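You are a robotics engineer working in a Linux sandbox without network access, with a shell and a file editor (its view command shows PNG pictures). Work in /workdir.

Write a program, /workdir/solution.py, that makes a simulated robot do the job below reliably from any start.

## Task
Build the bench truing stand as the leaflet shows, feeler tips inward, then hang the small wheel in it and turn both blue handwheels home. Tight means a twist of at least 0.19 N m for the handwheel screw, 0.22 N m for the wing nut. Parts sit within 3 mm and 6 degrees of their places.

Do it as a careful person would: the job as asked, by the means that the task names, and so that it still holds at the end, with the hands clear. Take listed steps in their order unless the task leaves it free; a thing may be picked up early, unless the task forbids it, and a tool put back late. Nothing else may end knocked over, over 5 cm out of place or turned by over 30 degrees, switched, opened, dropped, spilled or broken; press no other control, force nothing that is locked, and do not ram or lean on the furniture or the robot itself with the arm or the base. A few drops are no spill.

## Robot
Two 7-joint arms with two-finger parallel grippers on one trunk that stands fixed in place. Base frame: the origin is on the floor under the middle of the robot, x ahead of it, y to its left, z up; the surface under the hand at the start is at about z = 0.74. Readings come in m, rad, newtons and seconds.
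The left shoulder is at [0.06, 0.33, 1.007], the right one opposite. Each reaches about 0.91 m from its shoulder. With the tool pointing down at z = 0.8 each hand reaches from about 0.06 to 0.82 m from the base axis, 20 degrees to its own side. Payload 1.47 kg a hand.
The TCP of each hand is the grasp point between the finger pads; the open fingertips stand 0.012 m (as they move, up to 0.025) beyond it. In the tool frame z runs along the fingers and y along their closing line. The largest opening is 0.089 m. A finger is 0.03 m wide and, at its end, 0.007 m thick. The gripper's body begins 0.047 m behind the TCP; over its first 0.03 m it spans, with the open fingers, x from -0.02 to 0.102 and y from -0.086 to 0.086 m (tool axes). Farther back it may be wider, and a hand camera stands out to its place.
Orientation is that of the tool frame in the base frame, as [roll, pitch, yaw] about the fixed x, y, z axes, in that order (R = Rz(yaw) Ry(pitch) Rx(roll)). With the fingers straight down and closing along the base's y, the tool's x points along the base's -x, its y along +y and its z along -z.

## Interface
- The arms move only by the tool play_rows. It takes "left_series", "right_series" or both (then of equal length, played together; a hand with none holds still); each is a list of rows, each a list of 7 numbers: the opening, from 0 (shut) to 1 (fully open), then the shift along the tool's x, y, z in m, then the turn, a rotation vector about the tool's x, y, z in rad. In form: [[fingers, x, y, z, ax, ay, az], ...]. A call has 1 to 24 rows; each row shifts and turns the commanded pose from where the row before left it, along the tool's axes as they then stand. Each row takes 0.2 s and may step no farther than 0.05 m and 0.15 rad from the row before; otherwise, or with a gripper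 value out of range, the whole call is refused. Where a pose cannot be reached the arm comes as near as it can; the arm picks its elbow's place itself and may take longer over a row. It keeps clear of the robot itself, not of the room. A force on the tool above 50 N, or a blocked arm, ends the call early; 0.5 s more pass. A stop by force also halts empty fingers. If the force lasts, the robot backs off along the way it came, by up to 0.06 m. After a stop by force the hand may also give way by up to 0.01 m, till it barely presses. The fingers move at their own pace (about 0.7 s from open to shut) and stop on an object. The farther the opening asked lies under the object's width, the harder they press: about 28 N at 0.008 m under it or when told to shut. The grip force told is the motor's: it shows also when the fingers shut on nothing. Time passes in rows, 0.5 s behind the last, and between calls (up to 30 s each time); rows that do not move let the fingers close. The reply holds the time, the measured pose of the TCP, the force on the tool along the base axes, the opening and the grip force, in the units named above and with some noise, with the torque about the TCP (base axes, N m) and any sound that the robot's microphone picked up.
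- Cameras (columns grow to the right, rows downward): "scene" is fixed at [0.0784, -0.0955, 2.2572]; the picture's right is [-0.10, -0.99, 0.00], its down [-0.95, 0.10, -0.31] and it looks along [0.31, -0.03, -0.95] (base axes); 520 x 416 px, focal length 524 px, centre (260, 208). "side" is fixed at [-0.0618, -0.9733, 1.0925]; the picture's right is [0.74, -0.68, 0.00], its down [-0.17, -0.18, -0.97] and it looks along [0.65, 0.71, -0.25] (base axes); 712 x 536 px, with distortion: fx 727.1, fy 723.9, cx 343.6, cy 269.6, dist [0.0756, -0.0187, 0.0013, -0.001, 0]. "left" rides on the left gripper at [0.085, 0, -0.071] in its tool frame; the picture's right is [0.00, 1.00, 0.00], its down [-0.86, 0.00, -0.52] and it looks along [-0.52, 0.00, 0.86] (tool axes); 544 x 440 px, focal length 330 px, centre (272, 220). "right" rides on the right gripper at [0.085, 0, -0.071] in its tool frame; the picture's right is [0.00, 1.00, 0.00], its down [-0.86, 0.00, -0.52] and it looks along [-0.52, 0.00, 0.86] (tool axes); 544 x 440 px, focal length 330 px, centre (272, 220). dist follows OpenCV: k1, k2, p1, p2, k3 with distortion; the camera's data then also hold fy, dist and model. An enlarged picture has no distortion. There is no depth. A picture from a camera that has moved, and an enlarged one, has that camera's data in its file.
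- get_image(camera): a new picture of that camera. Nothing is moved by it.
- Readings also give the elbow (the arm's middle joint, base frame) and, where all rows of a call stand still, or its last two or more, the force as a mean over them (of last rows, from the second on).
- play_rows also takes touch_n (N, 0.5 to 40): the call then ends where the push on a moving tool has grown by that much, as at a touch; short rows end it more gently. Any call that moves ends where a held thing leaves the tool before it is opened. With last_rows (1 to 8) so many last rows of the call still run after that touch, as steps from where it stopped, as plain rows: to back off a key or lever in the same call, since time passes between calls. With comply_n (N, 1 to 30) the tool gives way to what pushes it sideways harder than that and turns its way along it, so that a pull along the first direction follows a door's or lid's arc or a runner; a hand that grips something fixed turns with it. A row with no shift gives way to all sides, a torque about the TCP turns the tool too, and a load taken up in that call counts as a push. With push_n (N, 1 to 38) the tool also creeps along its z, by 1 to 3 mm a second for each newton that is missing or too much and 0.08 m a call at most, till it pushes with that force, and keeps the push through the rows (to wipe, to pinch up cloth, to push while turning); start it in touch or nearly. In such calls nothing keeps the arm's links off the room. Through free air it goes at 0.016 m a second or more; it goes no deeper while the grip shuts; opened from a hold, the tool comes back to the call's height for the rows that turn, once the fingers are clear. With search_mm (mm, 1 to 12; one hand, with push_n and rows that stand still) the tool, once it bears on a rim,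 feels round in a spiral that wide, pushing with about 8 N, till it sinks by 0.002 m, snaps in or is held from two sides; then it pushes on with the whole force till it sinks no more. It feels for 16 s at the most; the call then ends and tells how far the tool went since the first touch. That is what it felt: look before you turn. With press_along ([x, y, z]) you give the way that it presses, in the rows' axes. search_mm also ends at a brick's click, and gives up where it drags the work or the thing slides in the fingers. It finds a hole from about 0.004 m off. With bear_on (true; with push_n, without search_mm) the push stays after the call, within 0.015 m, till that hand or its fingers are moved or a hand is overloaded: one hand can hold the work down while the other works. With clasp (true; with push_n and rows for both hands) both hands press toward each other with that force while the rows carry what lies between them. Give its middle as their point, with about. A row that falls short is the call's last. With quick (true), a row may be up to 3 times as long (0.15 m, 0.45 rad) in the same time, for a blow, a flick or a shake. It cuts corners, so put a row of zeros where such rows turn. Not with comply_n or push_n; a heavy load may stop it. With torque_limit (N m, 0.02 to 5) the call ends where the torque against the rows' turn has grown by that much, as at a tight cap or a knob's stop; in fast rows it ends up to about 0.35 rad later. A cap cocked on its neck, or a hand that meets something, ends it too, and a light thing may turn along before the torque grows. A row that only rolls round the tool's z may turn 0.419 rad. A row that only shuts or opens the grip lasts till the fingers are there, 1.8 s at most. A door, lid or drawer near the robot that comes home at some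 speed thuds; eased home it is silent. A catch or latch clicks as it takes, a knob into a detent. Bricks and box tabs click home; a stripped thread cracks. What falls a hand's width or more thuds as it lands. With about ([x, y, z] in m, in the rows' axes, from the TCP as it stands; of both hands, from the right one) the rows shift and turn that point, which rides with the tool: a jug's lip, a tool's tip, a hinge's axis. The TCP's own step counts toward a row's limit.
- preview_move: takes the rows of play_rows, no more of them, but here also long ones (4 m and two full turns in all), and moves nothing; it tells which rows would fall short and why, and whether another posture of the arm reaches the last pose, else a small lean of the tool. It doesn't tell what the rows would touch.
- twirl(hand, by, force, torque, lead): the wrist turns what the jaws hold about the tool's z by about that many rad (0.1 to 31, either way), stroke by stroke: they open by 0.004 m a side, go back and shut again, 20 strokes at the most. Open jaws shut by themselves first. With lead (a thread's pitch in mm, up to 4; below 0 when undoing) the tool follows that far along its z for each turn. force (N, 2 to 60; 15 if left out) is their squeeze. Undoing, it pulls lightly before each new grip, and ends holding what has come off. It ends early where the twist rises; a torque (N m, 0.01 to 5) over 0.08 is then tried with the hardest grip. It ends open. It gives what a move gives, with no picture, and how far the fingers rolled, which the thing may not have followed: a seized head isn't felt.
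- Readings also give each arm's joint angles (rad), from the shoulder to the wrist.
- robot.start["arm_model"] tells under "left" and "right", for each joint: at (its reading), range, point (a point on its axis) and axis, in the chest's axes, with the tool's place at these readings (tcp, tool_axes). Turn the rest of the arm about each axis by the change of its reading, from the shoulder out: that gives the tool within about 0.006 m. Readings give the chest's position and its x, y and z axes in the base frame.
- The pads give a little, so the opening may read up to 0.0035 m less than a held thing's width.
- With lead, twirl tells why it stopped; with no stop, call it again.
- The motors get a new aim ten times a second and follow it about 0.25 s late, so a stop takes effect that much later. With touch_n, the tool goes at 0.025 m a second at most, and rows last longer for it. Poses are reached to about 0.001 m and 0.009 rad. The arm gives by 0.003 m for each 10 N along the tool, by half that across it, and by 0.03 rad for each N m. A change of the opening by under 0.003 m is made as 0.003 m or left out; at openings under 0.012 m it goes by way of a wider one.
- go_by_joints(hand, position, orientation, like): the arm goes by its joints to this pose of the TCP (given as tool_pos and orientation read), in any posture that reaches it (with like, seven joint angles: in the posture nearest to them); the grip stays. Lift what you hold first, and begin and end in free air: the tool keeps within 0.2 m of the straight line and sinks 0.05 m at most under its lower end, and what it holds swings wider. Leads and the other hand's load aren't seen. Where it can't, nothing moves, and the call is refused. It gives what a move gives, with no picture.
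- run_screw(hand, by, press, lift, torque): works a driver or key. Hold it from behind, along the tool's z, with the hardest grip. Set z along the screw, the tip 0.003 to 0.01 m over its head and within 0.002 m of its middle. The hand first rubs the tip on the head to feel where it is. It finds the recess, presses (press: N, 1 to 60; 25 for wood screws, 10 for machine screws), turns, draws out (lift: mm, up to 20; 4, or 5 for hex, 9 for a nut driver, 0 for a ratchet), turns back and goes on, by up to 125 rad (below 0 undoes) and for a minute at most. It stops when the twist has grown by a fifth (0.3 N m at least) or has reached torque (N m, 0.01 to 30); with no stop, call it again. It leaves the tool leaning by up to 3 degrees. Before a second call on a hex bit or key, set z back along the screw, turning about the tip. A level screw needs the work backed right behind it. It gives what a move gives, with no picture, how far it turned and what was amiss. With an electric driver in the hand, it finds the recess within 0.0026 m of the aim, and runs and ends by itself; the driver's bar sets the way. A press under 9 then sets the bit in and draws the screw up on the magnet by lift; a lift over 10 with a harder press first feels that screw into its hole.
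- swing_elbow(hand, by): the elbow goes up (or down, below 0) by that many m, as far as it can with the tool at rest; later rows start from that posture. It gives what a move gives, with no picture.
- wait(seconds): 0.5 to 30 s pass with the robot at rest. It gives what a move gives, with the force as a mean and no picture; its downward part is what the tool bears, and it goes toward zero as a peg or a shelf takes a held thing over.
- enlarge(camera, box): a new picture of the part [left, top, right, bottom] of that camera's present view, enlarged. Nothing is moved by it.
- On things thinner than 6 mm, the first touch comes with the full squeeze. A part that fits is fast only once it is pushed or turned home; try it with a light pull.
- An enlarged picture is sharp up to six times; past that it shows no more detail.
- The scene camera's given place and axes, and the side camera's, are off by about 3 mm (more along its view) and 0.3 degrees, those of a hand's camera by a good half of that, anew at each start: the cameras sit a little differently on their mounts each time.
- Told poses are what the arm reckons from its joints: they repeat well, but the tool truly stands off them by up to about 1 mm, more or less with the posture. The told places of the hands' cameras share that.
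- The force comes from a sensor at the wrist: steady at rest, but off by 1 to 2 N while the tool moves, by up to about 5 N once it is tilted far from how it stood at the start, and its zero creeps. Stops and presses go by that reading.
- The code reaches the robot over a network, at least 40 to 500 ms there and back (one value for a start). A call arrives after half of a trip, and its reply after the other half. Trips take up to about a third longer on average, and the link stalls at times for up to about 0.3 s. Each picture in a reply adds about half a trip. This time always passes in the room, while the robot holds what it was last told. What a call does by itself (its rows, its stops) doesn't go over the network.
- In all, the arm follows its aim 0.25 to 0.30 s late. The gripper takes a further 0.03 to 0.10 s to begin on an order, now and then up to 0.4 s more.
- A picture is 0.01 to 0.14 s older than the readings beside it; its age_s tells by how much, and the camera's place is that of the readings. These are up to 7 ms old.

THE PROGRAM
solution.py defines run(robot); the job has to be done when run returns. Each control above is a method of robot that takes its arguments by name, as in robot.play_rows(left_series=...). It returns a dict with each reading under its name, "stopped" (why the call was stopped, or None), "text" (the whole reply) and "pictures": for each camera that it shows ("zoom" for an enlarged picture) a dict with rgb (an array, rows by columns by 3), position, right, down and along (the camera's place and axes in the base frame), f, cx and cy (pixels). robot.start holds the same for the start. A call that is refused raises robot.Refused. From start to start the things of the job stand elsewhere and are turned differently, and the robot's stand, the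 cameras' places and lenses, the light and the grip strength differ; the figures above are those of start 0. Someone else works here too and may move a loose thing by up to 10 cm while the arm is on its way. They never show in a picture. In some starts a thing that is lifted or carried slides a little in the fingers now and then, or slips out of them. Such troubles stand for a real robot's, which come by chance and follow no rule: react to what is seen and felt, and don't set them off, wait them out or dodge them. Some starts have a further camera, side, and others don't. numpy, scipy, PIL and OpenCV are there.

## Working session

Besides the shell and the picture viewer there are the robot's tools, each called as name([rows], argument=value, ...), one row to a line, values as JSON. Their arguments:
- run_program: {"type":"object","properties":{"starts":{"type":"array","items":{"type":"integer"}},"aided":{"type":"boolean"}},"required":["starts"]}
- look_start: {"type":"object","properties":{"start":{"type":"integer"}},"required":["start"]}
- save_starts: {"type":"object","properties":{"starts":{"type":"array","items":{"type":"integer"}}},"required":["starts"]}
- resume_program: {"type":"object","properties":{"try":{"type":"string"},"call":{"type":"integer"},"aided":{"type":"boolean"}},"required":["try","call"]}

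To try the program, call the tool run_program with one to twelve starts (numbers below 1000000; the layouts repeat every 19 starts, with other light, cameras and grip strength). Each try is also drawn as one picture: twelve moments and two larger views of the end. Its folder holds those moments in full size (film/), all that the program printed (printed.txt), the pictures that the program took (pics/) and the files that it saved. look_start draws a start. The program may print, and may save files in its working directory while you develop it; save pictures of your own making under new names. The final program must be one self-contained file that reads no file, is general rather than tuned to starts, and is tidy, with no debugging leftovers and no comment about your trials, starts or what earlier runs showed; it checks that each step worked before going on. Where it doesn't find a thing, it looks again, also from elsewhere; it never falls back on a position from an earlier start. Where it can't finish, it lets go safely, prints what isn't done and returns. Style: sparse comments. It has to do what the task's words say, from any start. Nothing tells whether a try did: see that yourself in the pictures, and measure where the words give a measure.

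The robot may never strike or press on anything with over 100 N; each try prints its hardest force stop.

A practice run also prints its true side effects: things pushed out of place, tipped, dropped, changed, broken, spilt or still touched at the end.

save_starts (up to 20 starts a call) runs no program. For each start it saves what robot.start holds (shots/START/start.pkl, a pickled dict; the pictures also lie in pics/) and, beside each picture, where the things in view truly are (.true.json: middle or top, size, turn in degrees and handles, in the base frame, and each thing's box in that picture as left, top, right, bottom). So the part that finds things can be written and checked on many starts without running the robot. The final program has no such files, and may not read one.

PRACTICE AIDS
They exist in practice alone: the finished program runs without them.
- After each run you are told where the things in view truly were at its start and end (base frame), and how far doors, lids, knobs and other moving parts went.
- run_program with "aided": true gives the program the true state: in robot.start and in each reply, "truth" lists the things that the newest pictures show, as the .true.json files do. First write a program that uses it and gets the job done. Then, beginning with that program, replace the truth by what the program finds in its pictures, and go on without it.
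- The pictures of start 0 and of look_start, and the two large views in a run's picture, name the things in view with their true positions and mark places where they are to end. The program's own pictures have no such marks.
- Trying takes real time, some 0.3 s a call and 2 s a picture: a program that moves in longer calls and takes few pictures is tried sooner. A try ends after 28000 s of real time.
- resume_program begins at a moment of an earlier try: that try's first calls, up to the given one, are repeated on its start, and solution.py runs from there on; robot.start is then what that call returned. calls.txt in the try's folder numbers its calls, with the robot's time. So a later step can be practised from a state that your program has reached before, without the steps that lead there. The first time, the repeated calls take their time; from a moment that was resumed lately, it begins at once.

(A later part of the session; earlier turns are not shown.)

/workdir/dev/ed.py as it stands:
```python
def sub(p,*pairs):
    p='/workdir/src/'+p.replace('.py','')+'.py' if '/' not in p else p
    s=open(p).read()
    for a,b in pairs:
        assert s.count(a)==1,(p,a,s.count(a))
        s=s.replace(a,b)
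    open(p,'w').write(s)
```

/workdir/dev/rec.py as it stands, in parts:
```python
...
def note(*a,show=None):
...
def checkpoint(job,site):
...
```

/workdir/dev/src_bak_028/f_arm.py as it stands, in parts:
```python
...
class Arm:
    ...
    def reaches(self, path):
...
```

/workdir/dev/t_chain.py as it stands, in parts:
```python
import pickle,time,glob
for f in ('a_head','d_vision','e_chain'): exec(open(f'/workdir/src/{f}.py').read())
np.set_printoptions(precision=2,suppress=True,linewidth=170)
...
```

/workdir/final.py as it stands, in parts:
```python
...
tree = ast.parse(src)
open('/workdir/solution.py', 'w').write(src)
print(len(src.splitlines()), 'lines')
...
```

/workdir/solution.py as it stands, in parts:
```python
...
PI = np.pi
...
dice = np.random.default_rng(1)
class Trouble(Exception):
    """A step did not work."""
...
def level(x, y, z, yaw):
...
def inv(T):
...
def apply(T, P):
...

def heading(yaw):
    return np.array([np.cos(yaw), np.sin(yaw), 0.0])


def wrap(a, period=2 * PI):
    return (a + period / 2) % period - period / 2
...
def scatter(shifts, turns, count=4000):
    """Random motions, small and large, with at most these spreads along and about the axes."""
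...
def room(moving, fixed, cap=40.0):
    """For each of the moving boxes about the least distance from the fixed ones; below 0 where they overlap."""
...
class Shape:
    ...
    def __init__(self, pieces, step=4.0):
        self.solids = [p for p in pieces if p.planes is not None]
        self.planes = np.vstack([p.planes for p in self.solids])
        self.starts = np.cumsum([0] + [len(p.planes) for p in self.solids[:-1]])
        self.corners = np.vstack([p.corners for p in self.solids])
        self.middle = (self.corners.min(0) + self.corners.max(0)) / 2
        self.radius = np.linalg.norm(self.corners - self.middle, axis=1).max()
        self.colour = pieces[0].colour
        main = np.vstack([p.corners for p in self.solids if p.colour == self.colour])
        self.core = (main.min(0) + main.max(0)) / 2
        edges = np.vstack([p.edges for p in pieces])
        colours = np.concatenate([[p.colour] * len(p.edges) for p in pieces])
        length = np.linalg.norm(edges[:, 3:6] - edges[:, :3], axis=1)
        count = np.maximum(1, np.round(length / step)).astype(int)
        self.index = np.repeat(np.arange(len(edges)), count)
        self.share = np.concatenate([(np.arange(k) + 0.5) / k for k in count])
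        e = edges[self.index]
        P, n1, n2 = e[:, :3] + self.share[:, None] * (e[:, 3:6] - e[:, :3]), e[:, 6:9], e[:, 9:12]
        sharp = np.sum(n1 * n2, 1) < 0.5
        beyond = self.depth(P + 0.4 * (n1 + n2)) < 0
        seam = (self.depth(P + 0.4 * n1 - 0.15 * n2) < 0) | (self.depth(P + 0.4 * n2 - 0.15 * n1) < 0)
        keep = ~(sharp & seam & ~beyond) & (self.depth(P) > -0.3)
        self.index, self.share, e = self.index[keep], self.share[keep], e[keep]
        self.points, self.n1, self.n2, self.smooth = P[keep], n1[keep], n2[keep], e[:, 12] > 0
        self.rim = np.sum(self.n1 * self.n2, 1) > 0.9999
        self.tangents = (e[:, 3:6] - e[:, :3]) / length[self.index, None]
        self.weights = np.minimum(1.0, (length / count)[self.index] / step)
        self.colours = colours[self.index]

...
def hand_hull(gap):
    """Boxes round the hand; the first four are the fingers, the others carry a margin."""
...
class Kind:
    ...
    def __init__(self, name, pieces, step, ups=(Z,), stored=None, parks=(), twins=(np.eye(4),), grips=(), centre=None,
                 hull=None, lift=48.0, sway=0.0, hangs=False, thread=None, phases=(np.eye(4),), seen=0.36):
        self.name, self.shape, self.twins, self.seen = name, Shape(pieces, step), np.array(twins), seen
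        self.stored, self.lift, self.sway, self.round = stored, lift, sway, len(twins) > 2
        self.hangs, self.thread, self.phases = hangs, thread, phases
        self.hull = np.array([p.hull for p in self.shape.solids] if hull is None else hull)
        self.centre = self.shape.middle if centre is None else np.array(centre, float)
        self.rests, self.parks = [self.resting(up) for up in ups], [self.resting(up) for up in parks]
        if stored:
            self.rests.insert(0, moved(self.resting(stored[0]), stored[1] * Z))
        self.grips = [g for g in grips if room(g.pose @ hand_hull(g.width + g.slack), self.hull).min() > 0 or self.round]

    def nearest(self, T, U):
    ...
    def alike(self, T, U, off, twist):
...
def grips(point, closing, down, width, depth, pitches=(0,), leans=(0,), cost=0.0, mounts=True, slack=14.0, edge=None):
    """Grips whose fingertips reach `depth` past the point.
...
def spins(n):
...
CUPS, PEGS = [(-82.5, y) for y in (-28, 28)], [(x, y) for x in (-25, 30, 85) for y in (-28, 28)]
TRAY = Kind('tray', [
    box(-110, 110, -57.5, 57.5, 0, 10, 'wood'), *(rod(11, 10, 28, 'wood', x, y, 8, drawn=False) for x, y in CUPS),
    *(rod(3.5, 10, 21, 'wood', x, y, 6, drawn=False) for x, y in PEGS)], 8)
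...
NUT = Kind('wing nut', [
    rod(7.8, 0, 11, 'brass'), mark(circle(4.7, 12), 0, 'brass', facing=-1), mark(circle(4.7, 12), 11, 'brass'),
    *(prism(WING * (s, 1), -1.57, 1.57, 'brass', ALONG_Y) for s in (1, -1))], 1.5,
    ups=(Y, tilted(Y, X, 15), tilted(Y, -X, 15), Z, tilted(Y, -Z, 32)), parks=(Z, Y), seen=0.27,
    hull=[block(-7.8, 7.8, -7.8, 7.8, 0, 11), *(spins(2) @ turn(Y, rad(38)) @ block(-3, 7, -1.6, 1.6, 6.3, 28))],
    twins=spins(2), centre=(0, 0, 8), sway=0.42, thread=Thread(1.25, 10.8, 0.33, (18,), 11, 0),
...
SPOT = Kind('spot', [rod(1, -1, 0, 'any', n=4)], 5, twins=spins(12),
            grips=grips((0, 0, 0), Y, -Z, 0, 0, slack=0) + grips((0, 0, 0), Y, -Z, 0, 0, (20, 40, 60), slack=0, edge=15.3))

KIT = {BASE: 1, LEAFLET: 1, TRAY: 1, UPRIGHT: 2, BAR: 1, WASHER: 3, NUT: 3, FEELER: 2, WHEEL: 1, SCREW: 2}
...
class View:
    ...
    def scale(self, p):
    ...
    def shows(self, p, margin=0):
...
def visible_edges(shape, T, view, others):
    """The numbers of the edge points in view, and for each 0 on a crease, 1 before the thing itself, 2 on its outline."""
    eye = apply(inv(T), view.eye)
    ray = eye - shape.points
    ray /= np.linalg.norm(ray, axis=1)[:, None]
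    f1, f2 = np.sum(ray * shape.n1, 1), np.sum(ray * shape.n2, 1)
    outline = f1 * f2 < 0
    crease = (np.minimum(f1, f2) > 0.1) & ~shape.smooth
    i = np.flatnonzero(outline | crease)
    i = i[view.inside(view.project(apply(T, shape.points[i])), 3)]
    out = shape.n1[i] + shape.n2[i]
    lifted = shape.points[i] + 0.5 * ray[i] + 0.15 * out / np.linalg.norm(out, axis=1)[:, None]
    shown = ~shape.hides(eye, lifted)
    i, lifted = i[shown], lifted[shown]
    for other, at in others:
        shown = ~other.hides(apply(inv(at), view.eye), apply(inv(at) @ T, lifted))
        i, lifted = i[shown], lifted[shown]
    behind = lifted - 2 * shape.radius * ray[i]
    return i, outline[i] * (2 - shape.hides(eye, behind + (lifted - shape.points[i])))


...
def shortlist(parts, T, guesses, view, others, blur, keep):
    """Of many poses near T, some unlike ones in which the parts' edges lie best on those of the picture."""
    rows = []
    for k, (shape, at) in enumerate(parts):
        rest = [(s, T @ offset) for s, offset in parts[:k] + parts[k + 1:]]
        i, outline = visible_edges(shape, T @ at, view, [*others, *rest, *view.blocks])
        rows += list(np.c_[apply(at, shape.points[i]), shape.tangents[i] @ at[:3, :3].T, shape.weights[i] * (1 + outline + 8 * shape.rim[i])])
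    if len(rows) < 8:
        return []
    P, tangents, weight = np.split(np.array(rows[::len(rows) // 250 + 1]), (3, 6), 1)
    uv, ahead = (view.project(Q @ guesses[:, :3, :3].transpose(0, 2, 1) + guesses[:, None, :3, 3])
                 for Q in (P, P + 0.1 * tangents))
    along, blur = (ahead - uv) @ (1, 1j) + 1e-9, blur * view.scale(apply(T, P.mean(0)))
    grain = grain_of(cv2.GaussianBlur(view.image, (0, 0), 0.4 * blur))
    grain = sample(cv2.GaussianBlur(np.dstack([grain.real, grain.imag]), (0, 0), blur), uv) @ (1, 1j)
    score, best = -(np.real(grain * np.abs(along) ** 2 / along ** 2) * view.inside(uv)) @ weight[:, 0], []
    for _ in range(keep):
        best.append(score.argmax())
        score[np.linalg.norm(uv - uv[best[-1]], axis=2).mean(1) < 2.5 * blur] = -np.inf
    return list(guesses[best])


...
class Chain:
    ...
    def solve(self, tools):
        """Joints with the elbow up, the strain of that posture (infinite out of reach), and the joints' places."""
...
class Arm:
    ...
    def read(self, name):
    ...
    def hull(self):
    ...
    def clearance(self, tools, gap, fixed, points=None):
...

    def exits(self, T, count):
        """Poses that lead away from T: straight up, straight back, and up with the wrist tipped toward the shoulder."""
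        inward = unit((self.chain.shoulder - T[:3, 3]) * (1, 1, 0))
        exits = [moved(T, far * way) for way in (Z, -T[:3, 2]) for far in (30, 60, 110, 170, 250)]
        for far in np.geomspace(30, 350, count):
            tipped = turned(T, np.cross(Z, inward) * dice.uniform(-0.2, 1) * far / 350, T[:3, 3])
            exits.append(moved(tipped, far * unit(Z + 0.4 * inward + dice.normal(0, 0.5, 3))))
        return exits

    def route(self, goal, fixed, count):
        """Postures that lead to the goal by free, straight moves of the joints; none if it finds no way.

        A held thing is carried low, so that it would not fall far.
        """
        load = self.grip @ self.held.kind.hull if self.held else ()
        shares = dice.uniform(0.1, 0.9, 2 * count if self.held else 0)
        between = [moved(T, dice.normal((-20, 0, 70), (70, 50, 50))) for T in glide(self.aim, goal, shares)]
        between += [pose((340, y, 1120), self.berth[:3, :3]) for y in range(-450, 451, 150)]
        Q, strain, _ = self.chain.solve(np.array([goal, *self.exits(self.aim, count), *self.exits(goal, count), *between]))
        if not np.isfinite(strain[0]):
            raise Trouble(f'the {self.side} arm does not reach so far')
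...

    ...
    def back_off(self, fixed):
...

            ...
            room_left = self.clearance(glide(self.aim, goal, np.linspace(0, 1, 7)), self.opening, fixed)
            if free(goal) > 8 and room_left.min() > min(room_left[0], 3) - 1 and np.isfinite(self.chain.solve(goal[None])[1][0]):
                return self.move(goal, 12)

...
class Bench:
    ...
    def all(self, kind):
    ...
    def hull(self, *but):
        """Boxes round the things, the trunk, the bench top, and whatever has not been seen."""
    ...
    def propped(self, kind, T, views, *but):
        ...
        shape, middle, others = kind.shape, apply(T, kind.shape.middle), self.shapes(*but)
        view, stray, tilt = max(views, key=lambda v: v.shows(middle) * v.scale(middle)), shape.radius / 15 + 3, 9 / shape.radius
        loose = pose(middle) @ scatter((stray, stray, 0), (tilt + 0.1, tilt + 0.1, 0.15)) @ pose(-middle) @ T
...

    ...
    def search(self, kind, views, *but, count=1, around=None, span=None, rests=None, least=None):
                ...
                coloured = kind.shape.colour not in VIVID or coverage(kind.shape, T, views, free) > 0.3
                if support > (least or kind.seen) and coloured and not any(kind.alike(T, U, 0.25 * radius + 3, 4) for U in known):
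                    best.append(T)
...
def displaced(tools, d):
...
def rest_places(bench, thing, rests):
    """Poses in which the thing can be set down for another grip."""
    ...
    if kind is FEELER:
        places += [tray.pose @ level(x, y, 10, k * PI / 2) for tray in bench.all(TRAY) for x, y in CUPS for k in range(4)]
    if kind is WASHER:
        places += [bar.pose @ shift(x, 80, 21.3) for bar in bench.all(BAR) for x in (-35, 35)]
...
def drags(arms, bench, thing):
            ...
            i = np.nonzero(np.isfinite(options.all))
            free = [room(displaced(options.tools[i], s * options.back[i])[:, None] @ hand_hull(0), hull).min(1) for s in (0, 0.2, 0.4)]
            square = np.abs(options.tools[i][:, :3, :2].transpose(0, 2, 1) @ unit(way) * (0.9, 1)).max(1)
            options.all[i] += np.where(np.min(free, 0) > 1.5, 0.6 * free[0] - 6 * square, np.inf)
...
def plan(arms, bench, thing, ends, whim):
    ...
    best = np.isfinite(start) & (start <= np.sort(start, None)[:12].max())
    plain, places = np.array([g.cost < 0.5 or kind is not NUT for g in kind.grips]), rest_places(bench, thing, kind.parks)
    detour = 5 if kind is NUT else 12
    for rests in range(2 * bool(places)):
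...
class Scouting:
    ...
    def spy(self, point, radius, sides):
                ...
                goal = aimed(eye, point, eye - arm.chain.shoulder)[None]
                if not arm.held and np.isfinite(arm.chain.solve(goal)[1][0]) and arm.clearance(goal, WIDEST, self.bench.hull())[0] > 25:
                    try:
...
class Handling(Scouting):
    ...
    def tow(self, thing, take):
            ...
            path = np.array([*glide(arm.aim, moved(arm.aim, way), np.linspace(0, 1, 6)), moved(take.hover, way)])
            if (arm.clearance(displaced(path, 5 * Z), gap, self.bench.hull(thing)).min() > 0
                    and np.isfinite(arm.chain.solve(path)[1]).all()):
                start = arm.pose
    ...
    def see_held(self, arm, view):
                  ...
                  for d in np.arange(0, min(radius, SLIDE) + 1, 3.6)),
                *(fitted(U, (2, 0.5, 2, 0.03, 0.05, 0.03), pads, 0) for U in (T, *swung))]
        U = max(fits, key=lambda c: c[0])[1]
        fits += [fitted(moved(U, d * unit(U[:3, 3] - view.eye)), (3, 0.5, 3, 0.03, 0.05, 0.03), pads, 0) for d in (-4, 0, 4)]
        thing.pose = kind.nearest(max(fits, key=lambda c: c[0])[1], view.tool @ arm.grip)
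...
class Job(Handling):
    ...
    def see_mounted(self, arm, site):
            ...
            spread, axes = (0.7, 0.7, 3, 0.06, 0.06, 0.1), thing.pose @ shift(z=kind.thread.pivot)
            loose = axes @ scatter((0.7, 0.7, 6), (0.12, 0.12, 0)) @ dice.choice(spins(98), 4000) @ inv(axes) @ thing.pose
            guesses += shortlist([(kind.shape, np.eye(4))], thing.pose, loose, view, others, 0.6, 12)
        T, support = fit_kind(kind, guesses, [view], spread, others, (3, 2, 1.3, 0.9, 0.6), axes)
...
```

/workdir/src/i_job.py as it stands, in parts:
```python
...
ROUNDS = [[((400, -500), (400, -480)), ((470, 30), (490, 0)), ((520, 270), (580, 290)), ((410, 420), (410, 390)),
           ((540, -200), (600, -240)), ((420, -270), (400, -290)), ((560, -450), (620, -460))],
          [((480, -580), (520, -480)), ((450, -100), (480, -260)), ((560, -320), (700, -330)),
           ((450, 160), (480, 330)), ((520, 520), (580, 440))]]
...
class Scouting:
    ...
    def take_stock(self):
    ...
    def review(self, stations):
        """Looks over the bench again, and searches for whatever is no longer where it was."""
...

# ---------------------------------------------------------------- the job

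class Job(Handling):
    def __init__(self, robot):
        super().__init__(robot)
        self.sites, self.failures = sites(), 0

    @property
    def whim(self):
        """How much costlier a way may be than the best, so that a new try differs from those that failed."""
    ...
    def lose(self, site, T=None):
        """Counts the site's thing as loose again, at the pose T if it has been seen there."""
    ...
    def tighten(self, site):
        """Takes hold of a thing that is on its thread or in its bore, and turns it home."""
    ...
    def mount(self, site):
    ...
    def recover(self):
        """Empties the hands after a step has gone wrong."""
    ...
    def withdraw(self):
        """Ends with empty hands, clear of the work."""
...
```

```bash
cd /workdir/dev && cat > t_tmp.py <<'EOF'
from ed import sub
sub('a_head', ('''def heading(yaw):
    return np.array([np.cos(yaw), np.sin(yaw), 0.0])


''', ''))
sub('b_shape', ('''        self.index = np.repeat(np.arange(len(edges)), count)
        self.share = np.concatenate([(np.arange(k) + 0.5) / k for k in count])
        e = edges[self.index]
        P, n1, n2 = e[:, :3] + self.share[:, None] *''', '''        index = np.repeat(np.arange(len(edges)), count)
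        share, e = np.concatenate([(np.arange(k) + 0.5) / k for k in count]), edges[index]
        P, n1, n2 = e[:, :3] + share[:, None] *'''),
 ("self.index, self.share, e = self.index[keep], self.share[keep], e[keep]", "index, e = index[keep], e[keep]"),
 ("length[self.index, None]", "length[index, None]"), ("(length / count)[self.index]", "(length / count)[index]"), ("colours[self.index]", "colours[index]"))
sub('c_parts', ("        self.grips = [g for g in grips if room(g.pose @ hand_hull(g.width + g.slack), self.hull).min() > 0 or self.round]",
 "        self.grips = [g for g in grips\n                      if self.round or room(g.pose @ hand_hull(g.width + g.slack), self.hull).min() > 0]"),
 ("grips=grips((0, 0, 0), Y, -Z, 0, 0, slack=0) + grips(", "grips=grips((0, 0, 0), Y, -Z, 0, 0, slack=0)\n            + grips("))
sub('d_vision', ('"""The numbers of the edge points in view, and for each 0 on a crease, 1 before the thing itself, 2 on its outline."""',
 '"""The edge points in view, and for each: 0 on a crease, 1 before the thing itself, 2 on its outline."""'))
sub('d_wfit', ("        rows += list(np.c_[apply(at, shape.points[i]), shape.tangents[i] @ at[:3, :3].T, shape.weights[i] * (1 + outline + 8 * shape.rim[i])])",
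 "        weight = shape.weights[i] * (1 + outline + 8 * shape.rim[i])\n        rows += list(np.c_[apply(at, shape.points[i]), shape.tangents[i] @ at[:3, :3].T, weight])"))
sub('f_arm', ("        Q, strain, _ = self.chain.solve(np.array([goal, *self.exits(self.aim, count), *self.exits(goal, count), *between]))",
 "        stations = np.array([goal, *self.exits(self.aim, count), *self.exits(goal, count), *between])\n        Q, strain, _ = self.chain.solve(stations)"),
 ("room_left.min() > min(room_left[0], 3) - 1 and np.isfinite(self.chain.solve(goal[None])[1][0]):", "room_left.min() > min(room_left[0], 3) - 1 and self.reaches(goal[None]):"),
 ("    def exits(self, T, count):", "    def reaches(self, tools):\n        return np.isfinite(self.chain.solve(tools)[1]).all()\n\n    def exits(self, T, count):"))
sub('g_bench', ("        view, stray, tilt = max(views, key=lambda v: v.shows(middle) * v.scale(middle)), shape.radius / 15 + 3, 9 / shape.radius",
 "        view = max(views, key=lambda v: v.shows(middle) * v.scale(middle))\n        stray, tilt = shape.radius / 15 + 3, 9 / shape.radius"),
 ("                if support > (least or kind.seen) and coloured and not any(kind.alike(T, U, 0.25 * radius + 3, 4) for U in known):",
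  "                new = not any(kind.alike(T, U, 0.25 * radius + 3, 4) for U in known)\n                if support > (least or kind.seen) and coloured and new:"))
sub('h_plan', ("level(x, y, 10, k * PI / 2) for tray in bench.all(TRAY) for x, y in CUPS for k in range(4)]", "level(x, y, 10, k * PI / 2)\n                   for tray in bench.all(TRAY) for x, y in CUPS for k in range(4)]"),
 ("@ hand_hull(0), hull).min(1) for s in (0, 0.2, 0.4)]", "@ hand_hull(0), hull).min(1)\n                    for s in (0, 0.2, 0.4)]"),
 ("""    plain, places = np.array([g.cost < 0.5 or kind is not NUT for g in kind.grips]), rest_places(bench, thing, kind.parks)
    detour = 5 if kind is NUT else 12""", """    plain = np.array([g.cost < 0.5 or kind is not NUT for g in kind.grips])
    places, detour = rest_places(bench, thing, kind.parks), 5 if kind is NUT else 12"""))
sub('i_job', ("not arm.held and np.isfinite(arm.chain.solve(goal)[1][0]) and arm.clearance(", "not arm.held and arm.reaches(goal) and arm.clearance("),
 ("""            if (arm.clearance(displaced(path, 5 * Z), gap, self.bench.hull(thing)).min() > 0
                    and np.isfinite(arm.chain.solve(path)[1]).all()):""", """            if arm.clearance(displaced(path, 5 * Z), gap, self.bench.hull(thing)).min() > 0 and arm.reaches(path):"""),
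 ("pads, 0) for d in (-4, 0, 4)]", "pads, 0)\n                 for d in (-4, 0, 4)]"),
 ("""            loose = axes @ scatter((0.7, 0.7, 6), (0.12, 0.12, 0)) @ dice.choice(spins(98), 4000) @ inv(axes) @ thing.pose
""", """            motions = scatter((0.7, 0.7, 6), (0.12, 0.12, 0)) @ dice.choice(spins(98), 4000)
            loose = axes @ motions @ inv(axes) @ thing.pose
"""))
EOF
python3 t_tmp.py && cd .. && python3 final.py && grep -n "^def \|^class \|^# ---" solution.py | wc -l && python3 - <<'EOF'
import re
L=open('/workdir/solution.py').read().split('\n')
for i,l in enumerate(L):
    if re.match(r'(def|class) ',l) and not (L[i-1]=='' and L[i-2]=='') and not L[i-2].startswith('# ---'): print(i+1,l)
    if l.startswith('# ---') and not (L[i-1]=='' and L[i-2]==''): print('sec',i+1,l)
    if '#' in l and not l.startswith('# ---'): print(i+1,l.strip()[l.strip().index('#'):])
EOF
grep -n "open(\|pickle\|json\|truth\|print(" solution.py; sed -n '/def work/,$p' solution.py; time python3 -c "import solution"
```

```text
2426 lines
unused def run
undefined []
104
365 # `twist` is aimed for, `strokes` count in steps of ten degrees, the open hand draws back by `clear` between strokes,
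366 # and a thing that is not yet on its thread may tilt about its point at `pivot`.
1008 # mm for each newton on the tool
1576 # how far a thing may have slid down between the pads unseen
1943 # the fingertips come forward as they close; unless they bear down they ride up on a washer
2019 # seen edge-on, it shows too few edges to go by
2102 # it may have swung, and would miss anything but the flat board
2193 # a washer that stops short has swung round in the fingers
2421:        print(f'Stopped: {trouble}.')
2425:    print('Not done: ' + ', '.join(f'{n} x {name}' for name, n in undone.items()) if undone else
    def work(self):
        self.take_stock()
        for site in self.sites:
            for self.failures in itertools.count():
                if site.done:
                    break
                try:
                    self.recover()
                    if self.bench.bumps:
                        self.review(ROUNDS[0])
                    (self.mount if not site.thing else self.tighten if site.kind.thread else self.lose)(site)
                    self.bench.bumps = []
                except (Trouble, ValueError) as trouble:
                    if self.failures == 9:
                        raise Trouble(trouble)

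    def withdraw(self):
        """Ends with empty hands, clear of the work."""
        for arm in sorted(self.arms, key=lambda a: a.parked):
            with suppress(Trouble):
                self.recover()
            with suppress(Trouble):
                if arm.held:
                    arm.touch(moved(arm.aim, (TABLE - arm.aim[2, 3]) * Z), 3, 5)
                    self.release(Stance(arm, Grip(arm.grip, arm.gap, 0, 0, False, 12), arm.aim, HOVER * Z))
            with suppress(Trouble):
                self.park(arm)


def run(robot):
    job = Job(robot)
    try:
        job.work()
    except Trouble as trouble:
        print(f'Stopped: {trouble}.')
    finally:
        job.withdraw()
    undone = Counter(site.kind.name for site in job.sites if not site.done)
    print('Not done: ' + ', '.join(f'{n} x {name}' for name, n in undone.items()) if undone else
          'The stand is built, the wheel hangs in it and both handwheels are home.')
real	0m1.085s
user	0m1.144s
sys	0m0.144s
```

```bash
cd /workdir/dev && cat > t_tmp.py <<'EOF'
from ed import sub
s=open('/workdir/src/i_job.py').read()
a=s.index("    def work(self):"); b=s.index("    def withdraw(self):")
s=s[:a]+'''    def advance(self, site):
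        self.recover()
        if self.bench.bumps:
            self.review(ROUNDS[0])
        if not site.thing:
            self.mount(site)
        elif site.kind.thread:
            self.tighten(site)
        else:
            self.lose(site)
        self.bench.bumps = []

    def work(self):
        if not self.bench.things:
            self.take_stock()
        for site in self.sites:
            if not site.done:
                checkpoint(self, site)
            self.failures = 0
            while not site.done:
                try:
                    self.advance(site)
                except (Trouble, ValueError) as trouble:
                    note('TROUBLE', trouble if isinstance(trouble, Trouble) else traceback.format_exc())
                    checkpoint(self, 'trouble')
                    self.failures += 1
                    if self.failures == TRIES:
                        raise Trouble(trouble)
                    print(f'Trying again: {trouble}.')

'''+s[b:]
s=s.replace('''# ---------------------------------------------------------------- the job

class Job(Handling):
''','''# ---------------------------------------------------------------- the job

TRIES = 10


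class Job(Handling):
    """Fills the sites one after another."""

''')
open('/workdir/src/i_job.py','w').write(s)
EOF
python3 t_tmp.py && cd .. && python3 final.py && python3 -c "import solution" && cp solution.py dev/final_047.py && sed -n '/^TRIES/,/def ends/p' solution.py && sed -n '/def advance/,/def withdraw/p' solution.py
```

```text
2440 lines
unused def run
undefined []
TRIES = 10


class Job(Handling):
    """Fills the sites one after another."""

    def __init__(self, robot):
        super().__init__(robot)
        self.sites, self.failures = sites(), 0

    @property
    def whim(self):
        """How much costlier a way may be than the best, so that a new try differs from those that failed."""
        return 3 * max(self.failures - 1, 0)

    def ends(self, site, thing):
    def advance(self, site):
        self.recover()
        if self.bench.bumps:
            self.review(ROUNDS[0])
        if not site.thing:
            self.mount(site)
        elif site.kind.thread:
            self.tighten(site)
        else:
            self.lose(site)
        self.bench.bumps = []

    def work(self):
        self.take_stock()
        for site in self.sites:
            self.failures = 0
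            while not site.done:
                try:
                    self.advance(site)
                except (Trouble, ValueError) as trouble:
                    self.failures += 1
                    if self.failures == TRIES:
                        raise Trouble(trouble)
                    print(f'Trying again: {trouble}.')

    def withdraw(self):
```

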